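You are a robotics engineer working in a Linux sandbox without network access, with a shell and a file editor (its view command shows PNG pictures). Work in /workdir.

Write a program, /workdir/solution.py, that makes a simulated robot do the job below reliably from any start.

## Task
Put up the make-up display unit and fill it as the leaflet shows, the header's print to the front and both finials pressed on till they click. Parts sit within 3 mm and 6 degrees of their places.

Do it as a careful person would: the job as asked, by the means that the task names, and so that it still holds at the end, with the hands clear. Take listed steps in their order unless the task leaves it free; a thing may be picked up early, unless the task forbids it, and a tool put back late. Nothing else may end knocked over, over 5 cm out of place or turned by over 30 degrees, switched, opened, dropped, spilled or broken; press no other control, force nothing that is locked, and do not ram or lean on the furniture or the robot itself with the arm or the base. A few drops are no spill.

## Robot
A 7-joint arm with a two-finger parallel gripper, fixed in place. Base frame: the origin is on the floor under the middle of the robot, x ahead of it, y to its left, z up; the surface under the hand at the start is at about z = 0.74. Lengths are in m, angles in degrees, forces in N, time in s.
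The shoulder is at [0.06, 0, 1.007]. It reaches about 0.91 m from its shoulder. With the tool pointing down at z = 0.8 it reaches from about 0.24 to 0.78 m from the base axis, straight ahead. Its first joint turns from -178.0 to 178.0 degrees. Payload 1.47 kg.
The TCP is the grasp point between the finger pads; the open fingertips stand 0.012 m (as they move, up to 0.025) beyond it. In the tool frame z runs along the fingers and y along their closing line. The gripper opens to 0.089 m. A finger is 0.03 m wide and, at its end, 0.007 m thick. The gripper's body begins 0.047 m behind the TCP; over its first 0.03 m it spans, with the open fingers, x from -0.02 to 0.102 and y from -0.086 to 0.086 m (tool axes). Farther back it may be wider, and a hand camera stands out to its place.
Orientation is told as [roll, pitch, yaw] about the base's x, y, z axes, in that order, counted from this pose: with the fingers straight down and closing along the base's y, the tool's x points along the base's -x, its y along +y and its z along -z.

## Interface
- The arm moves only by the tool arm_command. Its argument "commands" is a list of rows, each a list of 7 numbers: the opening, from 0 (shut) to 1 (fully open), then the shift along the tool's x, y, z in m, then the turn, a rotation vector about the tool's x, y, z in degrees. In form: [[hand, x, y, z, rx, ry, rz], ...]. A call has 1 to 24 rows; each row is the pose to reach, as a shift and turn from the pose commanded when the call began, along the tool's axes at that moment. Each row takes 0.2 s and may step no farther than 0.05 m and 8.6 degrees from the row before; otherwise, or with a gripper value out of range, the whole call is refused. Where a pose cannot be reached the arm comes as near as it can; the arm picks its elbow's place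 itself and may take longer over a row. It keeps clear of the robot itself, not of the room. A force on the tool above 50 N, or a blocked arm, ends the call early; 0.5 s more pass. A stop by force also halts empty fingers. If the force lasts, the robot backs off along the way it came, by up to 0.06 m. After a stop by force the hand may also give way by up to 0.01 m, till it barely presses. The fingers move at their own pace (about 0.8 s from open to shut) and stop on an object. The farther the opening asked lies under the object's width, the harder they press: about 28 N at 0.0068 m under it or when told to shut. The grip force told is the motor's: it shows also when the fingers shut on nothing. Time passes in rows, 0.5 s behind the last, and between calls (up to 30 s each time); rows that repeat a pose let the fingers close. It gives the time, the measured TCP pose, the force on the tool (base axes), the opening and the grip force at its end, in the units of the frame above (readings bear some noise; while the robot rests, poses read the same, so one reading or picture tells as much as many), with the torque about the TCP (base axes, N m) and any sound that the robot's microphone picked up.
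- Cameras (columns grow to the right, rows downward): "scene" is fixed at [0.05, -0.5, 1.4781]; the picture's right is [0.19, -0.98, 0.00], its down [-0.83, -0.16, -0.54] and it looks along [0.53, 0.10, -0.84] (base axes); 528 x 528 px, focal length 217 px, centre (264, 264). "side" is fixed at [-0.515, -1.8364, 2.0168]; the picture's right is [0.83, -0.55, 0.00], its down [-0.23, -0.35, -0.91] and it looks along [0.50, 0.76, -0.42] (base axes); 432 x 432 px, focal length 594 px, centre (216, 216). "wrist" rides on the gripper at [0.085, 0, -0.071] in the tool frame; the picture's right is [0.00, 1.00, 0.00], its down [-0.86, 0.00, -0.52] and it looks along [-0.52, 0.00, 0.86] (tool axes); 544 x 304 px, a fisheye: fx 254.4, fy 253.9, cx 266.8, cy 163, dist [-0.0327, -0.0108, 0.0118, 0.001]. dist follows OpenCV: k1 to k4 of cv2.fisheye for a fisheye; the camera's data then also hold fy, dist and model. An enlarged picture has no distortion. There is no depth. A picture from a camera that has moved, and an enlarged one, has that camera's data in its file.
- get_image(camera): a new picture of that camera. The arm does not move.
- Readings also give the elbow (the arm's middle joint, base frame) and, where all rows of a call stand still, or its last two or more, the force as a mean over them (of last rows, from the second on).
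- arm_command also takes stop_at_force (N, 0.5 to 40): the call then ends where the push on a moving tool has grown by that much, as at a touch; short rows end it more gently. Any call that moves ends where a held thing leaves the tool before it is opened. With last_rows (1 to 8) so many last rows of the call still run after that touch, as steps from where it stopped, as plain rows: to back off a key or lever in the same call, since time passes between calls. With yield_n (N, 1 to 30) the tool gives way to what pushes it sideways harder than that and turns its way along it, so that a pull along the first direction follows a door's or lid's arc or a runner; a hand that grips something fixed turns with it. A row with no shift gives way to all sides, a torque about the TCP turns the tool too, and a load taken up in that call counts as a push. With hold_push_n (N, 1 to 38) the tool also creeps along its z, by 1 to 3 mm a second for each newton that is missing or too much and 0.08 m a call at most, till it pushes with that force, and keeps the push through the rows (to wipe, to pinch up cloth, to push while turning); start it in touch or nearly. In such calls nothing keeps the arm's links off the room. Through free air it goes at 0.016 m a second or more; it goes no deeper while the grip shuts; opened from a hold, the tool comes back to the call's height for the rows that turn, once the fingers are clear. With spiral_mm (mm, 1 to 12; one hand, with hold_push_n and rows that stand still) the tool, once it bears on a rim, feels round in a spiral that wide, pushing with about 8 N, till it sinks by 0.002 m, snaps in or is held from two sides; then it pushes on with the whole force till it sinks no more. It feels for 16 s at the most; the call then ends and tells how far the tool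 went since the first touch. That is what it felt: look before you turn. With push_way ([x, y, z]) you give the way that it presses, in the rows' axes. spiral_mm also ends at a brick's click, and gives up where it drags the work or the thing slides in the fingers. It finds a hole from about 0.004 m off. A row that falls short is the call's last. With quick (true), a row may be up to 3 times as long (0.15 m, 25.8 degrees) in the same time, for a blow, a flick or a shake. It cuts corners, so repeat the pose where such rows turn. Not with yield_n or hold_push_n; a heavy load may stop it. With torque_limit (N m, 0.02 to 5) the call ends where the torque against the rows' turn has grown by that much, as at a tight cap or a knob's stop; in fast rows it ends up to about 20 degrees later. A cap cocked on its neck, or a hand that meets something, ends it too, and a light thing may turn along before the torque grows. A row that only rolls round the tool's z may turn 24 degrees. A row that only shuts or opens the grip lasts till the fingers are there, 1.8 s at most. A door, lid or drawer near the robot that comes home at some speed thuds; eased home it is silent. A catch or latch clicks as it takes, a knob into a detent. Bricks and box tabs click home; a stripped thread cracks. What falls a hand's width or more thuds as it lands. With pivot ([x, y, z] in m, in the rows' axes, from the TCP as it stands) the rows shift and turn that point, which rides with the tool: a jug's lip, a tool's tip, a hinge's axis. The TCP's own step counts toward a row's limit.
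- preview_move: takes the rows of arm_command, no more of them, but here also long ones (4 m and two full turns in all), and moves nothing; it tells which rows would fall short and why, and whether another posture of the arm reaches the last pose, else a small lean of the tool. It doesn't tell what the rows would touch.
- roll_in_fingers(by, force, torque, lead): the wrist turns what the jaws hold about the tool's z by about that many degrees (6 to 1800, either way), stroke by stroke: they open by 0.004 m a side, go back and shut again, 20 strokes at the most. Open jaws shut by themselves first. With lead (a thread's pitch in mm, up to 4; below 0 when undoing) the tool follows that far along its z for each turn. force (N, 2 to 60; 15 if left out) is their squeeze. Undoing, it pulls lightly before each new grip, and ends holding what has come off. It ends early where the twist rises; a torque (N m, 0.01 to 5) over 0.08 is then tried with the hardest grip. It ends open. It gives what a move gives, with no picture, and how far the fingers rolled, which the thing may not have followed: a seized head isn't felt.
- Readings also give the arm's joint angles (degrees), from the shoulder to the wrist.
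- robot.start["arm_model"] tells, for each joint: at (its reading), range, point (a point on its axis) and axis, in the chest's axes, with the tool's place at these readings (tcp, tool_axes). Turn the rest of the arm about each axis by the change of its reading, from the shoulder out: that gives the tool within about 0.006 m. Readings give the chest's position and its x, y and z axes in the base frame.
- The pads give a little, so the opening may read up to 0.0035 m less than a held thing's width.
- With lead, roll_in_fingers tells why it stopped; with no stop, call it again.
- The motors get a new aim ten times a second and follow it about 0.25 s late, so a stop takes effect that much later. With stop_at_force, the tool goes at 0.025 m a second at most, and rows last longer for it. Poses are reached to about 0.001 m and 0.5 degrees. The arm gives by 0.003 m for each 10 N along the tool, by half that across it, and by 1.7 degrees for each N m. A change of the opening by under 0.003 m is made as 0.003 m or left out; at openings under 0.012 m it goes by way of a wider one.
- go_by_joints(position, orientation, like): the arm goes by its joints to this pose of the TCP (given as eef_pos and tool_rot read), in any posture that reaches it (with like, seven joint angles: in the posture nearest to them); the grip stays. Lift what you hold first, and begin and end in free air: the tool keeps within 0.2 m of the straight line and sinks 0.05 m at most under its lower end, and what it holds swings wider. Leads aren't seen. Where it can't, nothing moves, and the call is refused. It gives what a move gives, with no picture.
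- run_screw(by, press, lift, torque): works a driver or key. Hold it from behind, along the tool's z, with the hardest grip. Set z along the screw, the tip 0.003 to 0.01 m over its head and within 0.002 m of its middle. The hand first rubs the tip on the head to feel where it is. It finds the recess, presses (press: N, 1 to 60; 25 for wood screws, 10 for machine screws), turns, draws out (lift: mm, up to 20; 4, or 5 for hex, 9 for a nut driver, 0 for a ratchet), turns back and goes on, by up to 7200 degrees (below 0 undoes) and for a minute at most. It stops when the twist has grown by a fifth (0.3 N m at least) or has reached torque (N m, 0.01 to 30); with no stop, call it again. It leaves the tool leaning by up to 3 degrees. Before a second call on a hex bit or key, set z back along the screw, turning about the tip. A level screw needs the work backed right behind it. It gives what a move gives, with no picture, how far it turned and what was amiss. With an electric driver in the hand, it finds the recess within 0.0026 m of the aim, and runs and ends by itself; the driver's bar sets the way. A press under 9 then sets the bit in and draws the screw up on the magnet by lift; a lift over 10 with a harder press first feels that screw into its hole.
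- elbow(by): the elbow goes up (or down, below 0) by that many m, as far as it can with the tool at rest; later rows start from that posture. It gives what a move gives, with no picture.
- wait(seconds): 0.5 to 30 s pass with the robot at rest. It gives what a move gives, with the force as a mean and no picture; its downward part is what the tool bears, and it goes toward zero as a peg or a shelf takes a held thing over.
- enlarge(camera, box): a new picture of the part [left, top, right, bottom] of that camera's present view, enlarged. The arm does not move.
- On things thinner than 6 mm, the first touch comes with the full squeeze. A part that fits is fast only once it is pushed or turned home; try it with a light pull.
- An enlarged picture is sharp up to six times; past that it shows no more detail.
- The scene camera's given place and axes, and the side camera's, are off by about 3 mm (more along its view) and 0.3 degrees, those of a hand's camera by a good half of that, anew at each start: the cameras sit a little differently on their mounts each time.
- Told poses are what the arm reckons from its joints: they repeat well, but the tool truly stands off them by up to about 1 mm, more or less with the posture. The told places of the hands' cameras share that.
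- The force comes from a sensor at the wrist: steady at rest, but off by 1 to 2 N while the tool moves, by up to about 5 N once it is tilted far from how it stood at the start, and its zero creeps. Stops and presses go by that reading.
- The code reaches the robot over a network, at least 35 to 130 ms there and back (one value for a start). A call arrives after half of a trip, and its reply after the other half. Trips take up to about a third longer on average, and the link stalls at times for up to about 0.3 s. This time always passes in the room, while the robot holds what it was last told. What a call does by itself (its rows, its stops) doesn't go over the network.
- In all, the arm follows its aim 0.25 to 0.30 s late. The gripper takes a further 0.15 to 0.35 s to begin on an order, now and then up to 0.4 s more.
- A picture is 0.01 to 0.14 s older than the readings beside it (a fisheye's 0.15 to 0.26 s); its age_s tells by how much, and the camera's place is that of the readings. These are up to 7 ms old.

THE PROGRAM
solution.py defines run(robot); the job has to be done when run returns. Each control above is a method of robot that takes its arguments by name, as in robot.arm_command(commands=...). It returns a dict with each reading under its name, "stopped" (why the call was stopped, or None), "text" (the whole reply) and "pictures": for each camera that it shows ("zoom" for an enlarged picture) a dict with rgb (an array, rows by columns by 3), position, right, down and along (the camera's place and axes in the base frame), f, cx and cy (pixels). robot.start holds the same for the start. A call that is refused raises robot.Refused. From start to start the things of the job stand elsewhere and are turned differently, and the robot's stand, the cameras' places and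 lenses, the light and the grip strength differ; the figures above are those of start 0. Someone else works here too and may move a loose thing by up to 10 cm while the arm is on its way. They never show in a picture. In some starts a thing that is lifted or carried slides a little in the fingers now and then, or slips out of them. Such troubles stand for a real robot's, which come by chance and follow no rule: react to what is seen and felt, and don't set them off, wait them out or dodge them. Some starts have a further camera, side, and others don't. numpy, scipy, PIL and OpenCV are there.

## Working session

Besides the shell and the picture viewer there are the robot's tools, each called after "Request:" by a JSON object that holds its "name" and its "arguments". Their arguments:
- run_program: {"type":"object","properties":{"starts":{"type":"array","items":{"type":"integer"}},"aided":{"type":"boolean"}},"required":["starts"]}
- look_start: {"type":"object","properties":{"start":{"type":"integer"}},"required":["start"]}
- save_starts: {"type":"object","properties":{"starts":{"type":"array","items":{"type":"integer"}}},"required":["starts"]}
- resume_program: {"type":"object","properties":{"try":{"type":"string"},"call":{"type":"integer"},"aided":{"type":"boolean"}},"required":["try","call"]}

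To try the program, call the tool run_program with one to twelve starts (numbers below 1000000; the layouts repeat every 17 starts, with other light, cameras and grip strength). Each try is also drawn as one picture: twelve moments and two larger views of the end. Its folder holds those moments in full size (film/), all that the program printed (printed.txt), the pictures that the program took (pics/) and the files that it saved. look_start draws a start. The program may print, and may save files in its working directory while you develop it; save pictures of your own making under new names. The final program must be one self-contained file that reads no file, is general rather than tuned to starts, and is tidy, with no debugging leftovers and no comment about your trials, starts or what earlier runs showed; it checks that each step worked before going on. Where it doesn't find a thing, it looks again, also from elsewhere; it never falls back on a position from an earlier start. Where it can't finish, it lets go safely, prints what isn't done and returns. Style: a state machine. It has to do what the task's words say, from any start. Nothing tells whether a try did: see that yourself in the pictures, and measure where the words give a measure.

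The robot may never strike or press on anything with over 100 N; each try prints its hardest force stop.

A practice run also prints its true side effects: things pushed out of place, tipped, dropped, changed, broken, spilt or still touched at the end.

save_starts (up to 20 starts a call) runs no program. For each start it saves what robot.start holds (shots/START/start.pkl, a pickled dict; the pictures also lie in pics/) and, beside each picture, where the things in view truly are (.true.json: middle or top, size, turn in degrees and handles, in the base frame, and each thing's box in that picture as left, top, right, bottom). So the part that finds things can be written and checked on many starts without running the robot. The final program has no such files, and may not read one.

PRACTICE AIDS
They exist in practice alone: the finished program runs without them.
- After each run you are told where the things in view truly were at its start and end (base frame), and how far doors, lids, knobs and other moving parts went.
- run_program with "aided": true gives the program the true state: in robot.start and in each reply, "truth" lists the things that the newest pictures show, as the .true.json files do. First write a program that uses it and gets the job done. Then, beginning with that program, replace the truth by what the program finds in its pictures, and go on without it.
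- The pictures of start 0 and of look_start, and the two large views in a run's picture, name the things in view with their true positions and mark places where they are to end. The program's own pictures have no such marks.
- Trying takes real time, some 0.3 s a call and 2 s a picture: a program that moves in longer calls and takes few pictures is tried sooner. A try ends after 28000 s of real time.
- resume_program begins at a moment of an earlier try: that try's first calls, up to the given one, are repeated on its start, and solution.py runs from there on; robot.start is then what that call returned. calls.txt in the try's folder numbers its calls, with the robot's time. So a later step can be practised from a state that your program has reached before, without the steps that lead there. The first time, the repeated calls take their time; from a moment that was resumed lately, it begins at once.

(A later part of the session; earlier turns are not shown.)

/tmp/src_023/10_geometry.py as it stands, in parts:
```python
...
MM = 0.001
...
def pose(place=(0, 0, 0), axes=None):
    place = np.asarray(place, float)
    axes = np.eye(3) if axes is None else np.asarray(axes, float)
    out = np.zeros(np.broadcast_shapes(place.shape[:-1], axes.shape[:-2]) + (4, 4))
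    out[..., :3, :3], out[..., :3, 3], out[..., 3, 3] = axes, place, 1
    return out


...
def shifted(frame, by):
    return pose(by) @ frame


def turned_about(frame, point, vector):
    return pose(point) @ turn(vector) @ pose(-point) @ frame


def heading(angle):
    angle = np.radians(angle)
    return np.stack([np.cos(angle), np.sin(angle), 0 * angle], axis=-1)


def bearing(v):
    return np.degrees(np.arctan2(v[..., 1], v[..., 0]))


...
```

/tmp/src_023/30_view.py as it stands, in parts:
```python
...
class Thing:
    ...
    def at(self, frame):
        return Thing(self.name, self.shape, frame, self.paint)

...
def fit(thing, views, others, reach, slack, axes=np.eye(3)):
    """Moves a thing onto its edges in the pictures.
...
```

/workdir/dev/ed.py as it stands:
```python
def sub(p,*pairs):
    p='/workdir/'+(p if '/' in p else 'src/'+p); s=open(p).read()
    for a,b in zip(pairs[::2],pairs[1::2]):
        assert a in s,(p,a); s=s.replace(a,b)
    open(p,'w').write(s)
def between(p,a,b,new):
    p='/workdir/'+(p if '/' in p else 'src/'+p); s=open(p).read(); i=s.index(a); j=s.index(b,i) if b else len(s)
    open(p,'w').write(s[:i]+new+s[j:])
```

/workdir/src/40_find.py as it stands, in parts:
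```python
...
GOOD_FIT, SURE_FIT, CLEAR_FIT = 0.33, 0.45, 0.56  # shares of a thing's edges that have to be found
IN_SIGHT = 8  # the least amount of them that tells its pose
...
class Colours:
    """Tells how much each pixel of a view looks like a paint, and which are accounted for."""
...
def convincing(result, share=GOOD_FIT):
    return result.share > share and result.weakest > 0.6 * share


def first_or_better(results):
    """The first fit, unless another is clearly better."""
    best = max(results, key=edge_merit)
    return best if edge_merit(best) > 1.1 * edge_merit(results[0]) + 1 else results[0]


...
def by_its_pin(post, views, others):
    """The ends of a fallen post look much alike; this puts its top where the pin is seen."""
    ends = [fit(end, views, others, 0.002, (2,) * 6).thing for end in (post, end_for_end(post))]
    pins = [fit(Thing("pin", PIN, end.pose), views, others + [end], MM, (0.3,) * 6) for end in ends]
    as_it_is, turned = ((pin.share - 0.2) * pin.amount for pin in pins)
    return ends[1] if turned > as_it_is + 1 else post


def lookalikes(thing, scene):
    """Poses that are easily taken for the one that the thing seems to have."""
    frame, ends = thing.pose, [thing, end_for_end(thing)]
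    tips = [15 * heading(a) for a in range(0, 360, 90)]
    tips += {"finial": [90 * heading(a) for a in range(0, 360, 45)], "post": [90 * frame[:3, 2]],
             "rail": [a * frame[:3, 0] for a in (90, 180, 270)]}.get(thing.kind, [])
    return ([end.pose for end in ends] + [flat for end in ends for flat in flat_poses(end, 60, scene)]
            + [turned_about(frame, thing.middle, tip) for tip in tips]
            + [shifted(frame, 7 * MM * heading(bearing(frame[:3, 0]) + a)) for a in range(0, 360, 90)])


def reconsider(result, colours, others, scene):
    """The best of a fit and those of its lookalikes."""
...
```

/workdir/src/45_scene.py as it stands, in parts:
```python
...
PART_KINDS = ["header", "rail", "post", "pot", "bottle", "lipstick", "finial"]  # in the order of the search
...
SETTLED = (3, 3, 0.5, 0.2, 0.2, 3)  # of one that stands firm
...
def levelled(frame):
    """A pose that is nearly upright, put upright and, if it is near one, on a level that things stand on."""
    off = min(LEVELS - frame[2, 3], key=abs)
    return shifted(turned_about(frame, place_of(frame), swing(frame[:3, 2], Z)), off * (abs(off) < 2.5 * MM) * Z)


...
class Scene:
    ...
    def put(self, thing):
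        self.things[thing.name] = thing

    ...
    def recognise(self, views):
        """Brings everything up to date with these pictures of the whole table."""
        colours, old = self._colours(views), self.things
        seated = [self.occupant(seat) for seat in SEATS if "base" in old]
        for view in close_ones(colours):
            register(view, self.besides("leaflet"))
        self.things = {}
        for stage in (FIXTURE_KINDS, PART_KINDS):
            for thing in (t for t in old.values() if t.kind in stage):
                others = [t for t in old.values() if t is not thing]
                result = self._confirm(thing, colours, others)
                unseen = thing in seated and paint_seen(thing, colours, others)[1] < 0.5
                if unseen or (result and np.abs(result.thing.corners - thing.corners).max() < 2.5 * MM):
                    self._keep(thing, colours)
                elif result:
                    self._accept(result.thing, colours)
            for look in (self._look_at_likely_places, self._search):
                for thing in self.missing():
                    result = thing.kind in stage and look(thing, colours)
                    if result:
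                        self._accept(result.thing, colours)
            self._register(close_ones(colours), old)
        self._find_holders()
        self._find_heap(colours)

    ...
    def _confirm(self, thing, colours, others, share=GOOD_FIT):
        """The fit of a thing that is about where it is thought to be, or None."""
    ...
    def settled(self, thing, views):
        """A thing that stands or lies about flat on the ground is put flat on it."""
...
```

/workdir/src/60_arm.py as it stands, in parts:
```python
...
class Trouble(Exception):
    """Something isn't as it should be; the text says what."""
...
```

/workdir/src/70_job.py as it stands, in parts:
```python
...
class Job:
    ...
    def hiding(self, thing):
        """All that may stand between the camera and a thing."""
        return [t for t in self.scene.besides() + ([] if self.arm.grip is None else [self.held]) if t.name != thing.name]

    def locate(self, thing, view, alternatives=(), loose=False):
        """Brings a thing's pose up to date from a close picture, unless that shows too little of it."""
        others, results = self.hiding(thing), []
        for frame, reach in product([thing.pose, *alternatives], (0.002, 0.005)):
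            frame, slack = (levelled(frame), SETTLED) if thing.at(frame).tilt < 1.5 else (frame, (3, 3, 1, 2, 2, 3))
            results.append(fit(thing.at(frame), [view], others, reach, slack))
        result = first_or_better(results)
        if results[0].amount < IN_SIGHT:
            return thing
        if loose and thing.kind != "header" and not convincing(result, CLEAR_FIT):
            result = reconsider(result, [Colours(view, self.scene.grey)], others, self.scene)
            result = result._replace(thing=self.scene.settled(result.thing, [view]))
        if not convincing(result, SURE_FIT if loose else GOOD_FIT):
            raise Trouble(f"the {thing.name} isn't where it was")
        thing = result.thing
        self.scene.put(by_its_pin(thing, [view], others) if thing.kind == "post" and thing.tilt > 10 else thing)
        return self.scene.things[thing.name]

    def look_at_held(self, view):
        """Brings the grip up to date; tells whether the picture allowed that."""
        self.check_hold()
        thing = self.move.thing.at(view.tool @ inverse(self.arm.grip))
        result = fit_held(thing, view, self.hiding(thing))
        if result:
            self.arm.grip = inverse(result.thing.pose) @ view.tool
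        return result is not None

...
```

View /workdir/v/a.png

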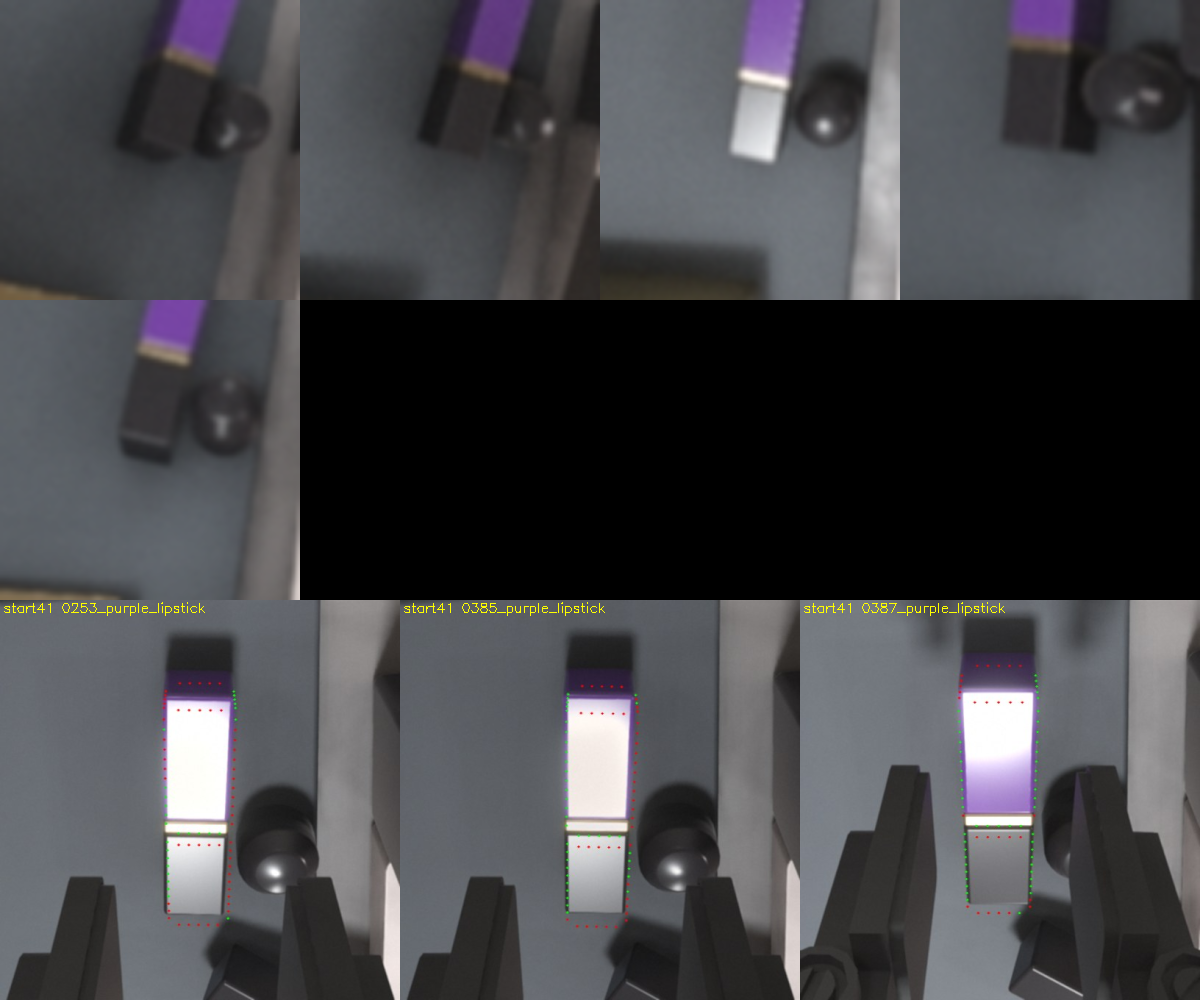

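```bash
cd /workdir && cat > /tmp/e1.py <<'EOF'
exec(open('/workdir/dev/ed.py').read())
sub('40_find.py','''def lookalikes(thing, scene):''','''def slid_poses(thing):
    """The thing a little way off, lengthwise and crosswise."""
    level = thing.pose[:3, np.abs(thing.pose[2, :3]).argmin()]
    return [shifted(thing.pose, 6 * MM * heading(bearing(level) + a)) for a in range(0, 360, 90)]


def lookalikes(thing, scene):''','''            + [turned_about(frame, thing.middle, tip) for tip in tips]
            + [shifted(frame, 7 * MM * heading(bearing(frame[:3, 0]) + a)) for a in range(0, 360, 90)])
''','''            + [turned_about(frame, thing.middle, tip) for tip in tips] + slid_poses(thing))
''')
between('70_job.py','    def locate(self','    def look_at_held','''    def locate(self, thing, view, alternatives=(), loose=False):
        """Brings a thing's pose up to date from a close picture, unless that shows too little of it."""
        others = self.hiding(thing)

        def fits(frames):
            starts = [(levelled(f), SETTLED) if thing.at(f).tilt < 1.5 else (f, (3, 3, 1, 2, 2, 3)) for f in frames]
            return [fit(thing.at(frame), [view], others, reach, slack)
                    for (frame, slack), reach in product(starts, (0.002, 0.005))]

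        results = fits([thing.pose, *alternatives])
        if results[0].amount < IN_SIGHT:
            return thing
        result = first_or_better(results)
        if loose and result.weakest < CLEAR_FIT:
            result = first_or_better([result] + fits(slid_poses(thing)))
        if loose and thing.kind != "header" and not convincing(result, CLEAR_FIT):
            result = reconsider(result, [Colours(view, self.scene.grey)], others, self.scene)
            result = result._replace(thing=self.scene.settled(result.thing, [view]))
        if not convincing(result, SURE_FIT if loose else GOOD_FIT):
            raise Trouble(f"the {thing.name} isn't where it was")
        thing = result.thing
        self.scene.put(by_its_pin(thing, [view], others) if thing.kind == "post" and thing.tilt > 10 else thing)
        return self.scene.things[thing.name]

''')
sub('45_scene.py','''                result = self._confirm(thing, colours, others)
                unseen =''','''                result = self._confirm(thing, colours, others)
                if result and stage is PART_KINDS and thing not in seated and result.weakest < SURE_FIT:
                    result = reconsider(result, colours, others, self)
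                unseen =''')
EOF
python3 /tmp/e1.py; for a in "41 met something" "45 met something" "47 didn't close" "42 isn't where"; do set -- $a; r=029_start$1; shift; N=$(grep -n "$*" runs/$r/log.txt | head -1 | cut -d: -f1); echo "--- $r"; sed -n "$((N-14)),$((N))p" runs/$r/log.txt | grep -v '^#.*\(enlarge\|get_image\)' | cut -c1-220 | tail -8; done
```

```text
--- 029_start41
#644 arm_command {'n': 15, 'last': [0.427, 0.0439, -0.0286, -0.0074, -0.6685, -8.5641, -98.7935]} -> t822.4 p[0.5087, 0.0493, 0.8777] r[-15.5, -14.4, 5.7] F[0.2, -0.6, -0.1] w0.0377 q[-8, -3, 19, 140, -30, 33, -149] stop
   watch low: gold pot 0.20/0.81 e0.72/53; orange lipstick 0.28/0.51 e0.52/32; purple lipstick 0.18/0.24 e0.57/35
   locate light bottle [553.1  33.5 779.1] tilt 91.2 yaw 2.8 moved [-0.4 -0.3 -0.3] share 0.85/0.77/83
== grasp after #646 light bottle
#647 arm_command {'n': 3, 'last': [0.427, 0.0136, 0.0083, 0.0467, -0.2235, -1.5808, -0.7778]} -> t823.9 p[0.5075, 0.0448, 0.8278] r[-15.6, -15.9, 6.7] F[0.2, -0.5, -0.4] w0.0377 q[-9, 4, 18, 142, -44, 25, -137] stop=None
#648 arm_command {'stop_at_force': 6.0, 'n': 24, 'last': [0.427, 0.0043, -0.0003, 0.0153, -0.1912, -0.0807, -169.3095]} -> t829.3 p[0.5082, 0.0401, 0.8125] r[12.3, 18.4, 175.9] F[0.5, -0.4, -0.1] w0.0377 q[2, 6, 5, 142, 
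#649 arm_command {'stop_at_force': 6.0, 'n': 22, 'last': [0.427, -0.0044, 0.0005, 0.014, -0.0891, 0.0754, 169.1355]} -> t833.2 p[0.5093, 0.0383, 0.8069] r[-22.4, 2.1, 56.5] F[0.8, -0.6, 0.5] w0.0379 q[11, 7, -4, 142, -48
!! TROUBLE the hand met something on its way down to the light bottle
--- 029_start45
#336 arm_command {'n': 18, 'last': [0.427, 0.0824, -0.2028, 0.264, 73.3782, -6.8836, -70.0633]} -> t499.6 p[0.6384, -0.021, 0.8777] r[-21.3, 43.3, -100.7] F[-0.2, 0.6, -0.3] w0.0376 q[-22, 50, 9, 66, 31, 94, -109] stop=N
   locate light bottle [617.   29.6 755.1] tilt 89.9 yaw -175.1 moved [0.4 0.3 1.1] share 0.72/0.59/80
#339 arm_command {'n': 5, 'last': [0.427, -0.0396, 0.0152, 0.0402, -0.1364, -0.4862, -0.3289]} -> t501.4 p[0.638, -0.0202, 0.8195] r[-20.8, 42.9, -99.9] F[-0.2, 0.7, 0.1] w0.0376 q[-22, 54, 9, 68, 30, 88, -112] stop=None
   locate light bottle [616.8  29.8 755.3] tilt 89.4 yaw -173.4 moved [-0.2  0.2  0.5] share 0.72/0.58/86
== grasp after #340 light bottle
#341 arm_command {'n': 1, 'last': [0.427, -0.0105, -0.0001, 0.011, -0.2158, -0.3524, 0.1068]} -> t502.3 p[0.6338, -0.0208, 0.8055] r[-20.2, 42.5, -100.0] F[-0.1, 0.6, -0.1] w0.0376 q[-22, 53, 9, 71, 30, 86, -114] stop=No
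#342 arm_command {'stop_at_force': 6.0, 'n': 7, 'last': [0.427, -0.0206, 0.0002, 0.0218, 0.4517, -0.0037, -0.1035]} -> t504.6 p[0.6273, -0.0204, 0.7786] r[-20.0, 42.8, -99.4] F[-0.3, 0.5, -0.1] w0.0376 q[-22, 55, 9, 73, 
!! TROUBLE the hand met something on its way down to the light bottle
--- 029_start47
   watch low: purple lipstick 0.02/0.19 e0.57/33
   locate purple pot [ 448.4 -378.3  748. ] tilt 0.0 yaw -83.8 moved [ 0.1 -0.2 -0. ] share 0.84/0.84/52
== grasp after #461 purple pot
#462 arm_command {'n': 3, 'last': [0.5169, 0.001, -0.0005, 0.0592, -0.2092, 0.1115, -0.1456]} -> t665.5 p[0.4483, -0.3781, 0.8079] r[0.1, 0.0, 156.1] F[0.3, 0.3, -0.4] w0.0459 q[-44, 25, 0, 111, 0, 44, -20] stop=None | j
#463 arm_command {'stop_at_force': 6.0, 'n': 5, 'last': [0.5169, 0.0002, 0.0001, 0.0228, 0.0909, 0.0119, -0.1454]} -> t667.2 p[0.4489, -0.3782, 0.7853] r[0.1, 0.0, 156.0] F[0.5, 0.1, -0.6] w0.0459 q[-44, 28, 0, 111, 0, 4
#464 arm_command {'n': 1, 'last': [0.0, -0.0, 0.0, 0.0, 0.0, 0.0, 0.0]} -> t668.9 p[0.4489, -0.3782, 0.7855] r[0.1, 0.1, 156.2] F[0.6, 0.5, -0.4] w0.0 q[-44, 28, 0, 111, 0, 41, -21] stop=None | mean force: [0.67, 0.4, -0
#465 arm_command {'n': 1, 'last': [0.5169, 0.0, 0.0, 0.0, 0.0, 0.0, 0.0]} -> t670.4 p[0.4489, -0.3782, 0.7855] r[0.1, 0.1, 156.2] F[0.8, 0.4, -0.4] w0.0456 q[-44, 28, 0, 111, 0, 41, -21] stop=None | mean force: [0.71, 0.
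!! TROUBLE the fingers didn't close on the purple pot
--- 029_start42
     pink lipstick [625.2  22.3 761. ] tilt 0.1 yaw -90.1
     orange lipstick [511.9 277.1 758.6] tilt 95.4 yaw -34.2
== choose after #274 
   plan orange lipstick -> None mark 5.9 lean 90 w 0.0185 grip [-0. 21. 28.] q7 -10/89 cpu 4.7
== approach after #274 orange lipstick
#275 arm_command {'n': 10, 'last': [0.309, -0.0126, -0.084, 0.1945, 8.7732, -22.1507, -49.4779]} -> t395.1 p[0.4875, 0.2598, 0.875] r[9.4, 5.7, -123.1] F[0.0, -0.5, 0.1] w0.0275 q[40, 7, -7, 127, -9, 37, -16] stop=None |
   watch low: purple lipstick 0.17/0.19 e0.73/38; brown lipstick 0.10/0.26 e0.33/30
!! TROUBLE the brown lipstick isn't where it was
```

```bash
cd /workdir && ls && wc -l src/*.py && cat src/50_reach.py
```

```text
__pycache__
build.sh
crop.py
dev
lg.sh
pics
runs
shots
solution.py
src
start0
sv
tr.sh
truth_all.txt
v
   101 src/10_geometry.py
   164 src/20_shapes.py
   141 src/25_parts.py
   261 src/30_view.py
   386 src/40_find.py
   310 src/45_scene.py
   205 src/50_reach.py
   262 src/55_plan.py
   153 src/60_arm.py
   510 src/70_job.py
  2493 total


# ------------------------------------------------------------- the arm's reach

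SHOULDER = np.array([0.06, 0, 1.007])
UPPER_ARM, FOREARM = np.array([0.293, 0.0525]), np.array([0.3425, 0.0775])  # along and across
WRIST_BACK, WRIST_ASIDE = 0.247, 0.076
STRETCH = (0.26, 0.641)  # from the shoulder to the wrist
MOST_DRAW = 4.5  # how far the hand may lean to get over the edge of its reach
FINGERS_DOWN = pose(axes=np.diag([-1.0, 1, -1]))
Posture = namedtuple("Posture", "angles stretch wrist")


def posture(tool):
    """The arm's joint angles for tool poses, with the elbow up."""
    z = tool[..., :3, 2]
    flange = place_of(tool) - WRIST_BACK * z - SHOULDER
    upper, lower = np.linalg.norm(UPPER_ARM), np.linalg.norm(FOREARM)
    bends = np.arctan2(*UPPER_ARM[::-1]), np.arctan2(*FOREARM[::-1])
    forearm = unit(flange * [1, 1, 0])
    for _ in range(12):
        aside = unit(forearm - dot(forearm, z)[..., None] * z)
        wrist = flange - WRIST_ASIDE * aside
        stretch, q1 = np.linalg.norm(wrist, axis=-1), np.arctan2(wrist[..., 1], wrist[..., 0])
        q2 = (np.arccos(wrist[..., 2] / stretch) - bends[0]
              - np.arccos(np.clip((upper ** 2 + stretch ** 2 - lower ** 2) / (2 * upper * stretch), -1, 1)))
        q4 = np.arccos(np.clip((stretch ** 2 - upper ** 2 - lower ** 2) / (2 * upper * lower), -1, 1)) + sum(bends)
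        forearm = np.sin(q2 + q4)[..., None] * heading(np.degrees(q1)) + np.cos(q2 + q4)[..., None] * Z
    axis4, axis6 = heading(np.degrees(q1) + 90), unit(np.cross(forearm, z))
    q5 = np.arctan2(dot(np.cross(axis4, axis6), forearm), dot(axis4, axis6))
    q6 = np.arccos(np.clip(dot(forearm, z), -1, 1))
    q7 = np.arctan2(-dot(aside, tool[..., :3, 1]), dot(aside, tool[..., :3, 0]))
    return Posture(np.degrees(np.stack([q1, q2, 0 * q1, q4, q5, q6, q7], -1)), stretch, wrist + SHOULDER)


def reachable(tool, spare=0.0):
    """Whether the arm gets there; spare (0 to 1) keeps it further from its limits."""
    angles, stretch, _ = posture(tool)
    return ((stretch > STRETCH[0] + 0.02 * spare) & (stretch < STRETCH[1] - 0.004 * spare)
            & (np.abs(angles[..., 4]) < 110 - 15 * spare) & (np.abs(angles[..., 5] - 90) < 75 - 7 * spare)
            & (np.abs(angles[..., 6]) < 160 - 15 * spare))


def drawn_in(tools, foot=(0, 0, 0)):
    """Leans the poses that are just out of reach toward the shoulder, about a point in the tool's axes."""
    pivots = apply(tools, np.array([foot]))[..., 0, :]
    _, stretch, wrist = posture(tools)
    lever = np.maximum(wrist[..., 2] - pivots[..., 2], 0.1)
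    angle = np.clip(np.degrees((stretch - STRETCH[1] + 0.004) / lever), 0, MOST_DRAW)
    return turned_about(tools, pivots, angle[..., None] * unit(np.cross(Z, SHOULDER - wrist)))


def leaning(lean, twist):
    """The tool's turn from its lean off the vertical (a rotation vector) and its twist about that."""
    return turn(lean) @ turn(np.multiply.outer(twist, Z)) @ FINGERS_DOWN


def lean_and_twist(tool):
    """The twist is counted so that going from one to another never winds the last joint up."""
    lean = swing(-Z, tool[:3, 2])
    outward = bearing(place_of(tool) - SHOULDER)
    return lean, outward + (bearing((turn(-lean) @ tool)[:3, 1]) - 90 - outward) % 360


def line(start, goal, step, angle):
    """Poses on the straight way to a goal, without the start."""
    (lean_a, twist_a), (lean_b, twist_b) = lean_and_twist(start), lean_and_twist(goal)
    way = place_of(goal) - place_of(start)
    count = int(max(np.linalg.norm(way) / step, np.hypot(np.linalg.norm(lean_b - lean_a), twist_b - twist_a) / angle))
    s = np.arange(1, count + 2) / (count + 1)
    return shifted(leaning(lean_a + np.outer(s, lean_b - lean_a), twist_a + s * (twist_b - twist_a)),
                   place_of(start) + np.outer(s, way))


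def looking(eye, target, top):
    """The tool pose that has the camera at eye looking at target, with the picture's top toward a bearing."""
    along = unit(np.subtract(target, eye))
    right = unit(np.cross(along, heading(top)))
    return pose(eye, np.column_stack([right, np.cross(along, right), along])) @ inverse(CAMERA_MOUNT)


# --------------------------------------------------------- room for the hand

CELL = 0.001
MAP = np.array([[0.1, -0.8], [1.15, 0.8]])
# Room to the side and underneath (mm) and what having it is worth. The first is a must.
GRADES = [(1, 1, 0), (2.5, 1.2, 3), (4, 1.2, 2), (7, 1.5, 1.2), (11, 2, 0.6)]
BODY_ROOM = 4 * MM  # more room under all but the fingers
LEAST_ROOM, TRAVEL_ROOM, LADEN_ROOM = (11, 10), (22, 20), (22, 38)  # a held thing may come to hang lower
OVER_LOOSE = TABLE_Z + 0.105  # the empty hand passes over loose things wherever they may have been put
WRIST_RADIUS = 0.065


def cells(points):
    return np.clip(np.rint((points[..., :2] - MAP[0]) / CELL), 0, np.rint((MAP[1] - MAP[0]) / CELL)).astype(np.int32)


@lru_cache(maxsize=100)
def top_view(thing):
    """The cells that a thing covers and the heights of its top there."""
    low, high = cells(thing.corners.min(0) - CELL), cells(thing.corners.max(0) + CELL) + 1
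    grid = np.moveaxis(np.mgrid[low[0]:high[0], low[1]:high[1]], 0, -1) * CELL + MAP[0]
    back, sky = inverse(thing.pose), 2.0
    starts = apply(back, np.c_[grid.reshape(-1, 2), np.full(grid.size // 2, sky)])
    heights = sky - thing.shape.first_hit(starts, -back[:3, 2])
    return np.s_[low[0]:high[0], low[1]:high[1]], heights.reshape(grid.shape[:2]).astype(np.float32)


@lru_cache(maxsize=None)
def surface(shape):
    """Points all over a shape, closer together near its origin's level."""
    points = []
    for s in shape.solids:
        step = np.clip(0.06 * (abs(s.centre[2]) + s.half.max()), 3.5 * MM, 10 * MM)
        ticks = [np.linspace(-1, 1, int(2 * h / step) + 2) for h in s.half]
        grid = np.stack(np.meshgrid(*ticks), -1).reshape(-1, 3)
        grid = grid[np.abs(grid).max(1) == 1]
        if s.round:
            grid[:, :2] /= np.maximum(np.hypot(*grid.T[:2]), 1)[:, None]
        points.append(s.centre + s.half * grid)
    points = np.vstack(points)
    return points[shape.distance(points) > -0.2 * MM]


@lru_cache(maxsize=None)
def hand_points(opening, shut):
    """Points on the hand as it goes from one opening to another."""
    fingers = surface(hand_shape(shut))
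    return np.vstack([surface(hand_shape(opening)), fingers[fingers[:, 2] > -0.015]])


class Relief:
    """How high things stand over each spot of the table. What is above that has a free way up."""

    def __init__(self, scene, *left_out):
        heights = np.full(cells(MAP[1]) + 1, TABLE_Z, np.float32)
        np.maximum.at(heights, tuple(cells(scene.heap).T), scene.heap[:, 2])
        heights = cv2.dilate(heights, np.ones((round(HEAP_CELL / CELL),) * 2))
        for thing in scene.besides(*left_out):
            window, top = top_view(thing)
            heights[window] = np.maximum(heights[window], top)
        self._grown = {0: heights}

    def grown(self, radius):
        """The heights with everything widened by a radius in mm."""
        if radius not in self._grown:
            known = max(r for r in self._grown if r < radius)
            more = min(radius - known, 6)
            ticks = np.arange(-int(more), int(more) + 1)
            disc = np.hypot(ticks, ticks[:, None]) <= more + 0.3
            self._grown[known + more] = cv2.dilate(self._grown[known], disc.astype(np.uint8))
            return self.grown(radius)
        return self._grown[radius]

    def lack(self, tools, points, rooms, extra=0.0):
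        """For each room (side, under) and pose: by how much the points would have to rise to have it."""
        maps, out = [self.grown(side) for side, *_ in rooms], []
        for chunk in np.array_split(tools, len(tools) // 100 + 1):
            world = apply(chunk, points)
            index = cells(world) @ np.array([maps[0].shape[1], 1], np.int32)
            out.append([(heights.take(index) - world[..., 2] + extra).max(-1) + room[1] * MM
                        for heights, room in zip(maps, rooms)])
        return np.concatenate(out, axis=1)

    def grade(self, tools, points):
        """A mark for the room that the hand has at these poses; -inf where it has none."""
        roomy = self.lack(tools, points, GRADES, BODY_ROOM * (points[:, 2] < -0.02)) < 0
        wrists = posture(tools).wrist
        free = wrists[:, 2] - WRIST_RADIUS > self.grown(50)[tuple(cells(wrists).T)]
        return np.where(roomy[0] & free, np.array(GRADES)[:, 2] @ roomy, -np.inf)

    def route(self, start, goal, points, laden):
        """Poses from above the start to above the goal that take the points over everything; or None."""
        middle = (place_of(start) + place_of(goal)) / 2
        (_, twist_a), (_, twist_b) = lean_and_twist(start), lean_and_twist(goal)
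        detours = [shifted(leaning(np.zeros(3), (twist_a + twist_b) / 2),
                           heading(bearing(middle)) * out + middle[2] * Z) for out in (0.5, 0.6, 0.42)]
        best, best_want = None, np.inf
        for stops in [[start, goal]] + [[start, detour, goal] for detour in detours]:
            path = np.concatenate([start[None]] + [line(a, b, 0.012, 4) for a, b in zip(stops, stops[1:])])
            path, want = self._raised(path, points, laden)
            if want < best_want - 3 * MM and np.abs(np.diff(posture(path).angles, axis=0)).max() < 45:
                best, best_want = path, want
            if best_want < 3 * MM:
                break
        return best

    def _raised(self, path, points, laden):
        """The path with as much of the wanted room as the arm's reach allows, and how much is missing on average."""
        needed, wanted = self.lack(path, points, [LEAST_ROOM, LADEN_ROOM if laden else TRAVEL_ROOM])
        if not laden:
            wanted = np.maximum(wanted, OVER_LOOSE - apply(path, points)[..., 2].min(-1))
        low, high = (arch(path[:, 2, 3] + np.maximum(rise, 0)) for rise in (needed, wanted))
        tiers = shifted(path, (np.linspace(high, low, 8) - path[:, 2, 3])[..., None] * Z)
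        within_reach = reachable(drawn_in(tiers.reshape(-1, 4, 4))).reshape(len(tiers), -1)
        within_reach[-1, 0] = True
        path = tiers[within_reach.argmax(0), np.arange(len(path))]
        return path, (high - path[:, 2, 3]).mean() if within_reach.any(0).all() else np.inf


def arch(heights):
    """The lowest curve without a dip that lies over the heights."""
    i, j, k = np.ogrid[(slice(len(heights)),) * 3]
    chords = heights[j] + (heights[k] - heights[j]) * (i - j) / np.maximum(k - j, 1)
    return np.where((j <= i) & (i <= k), chords, 0).max((1, 2))
```

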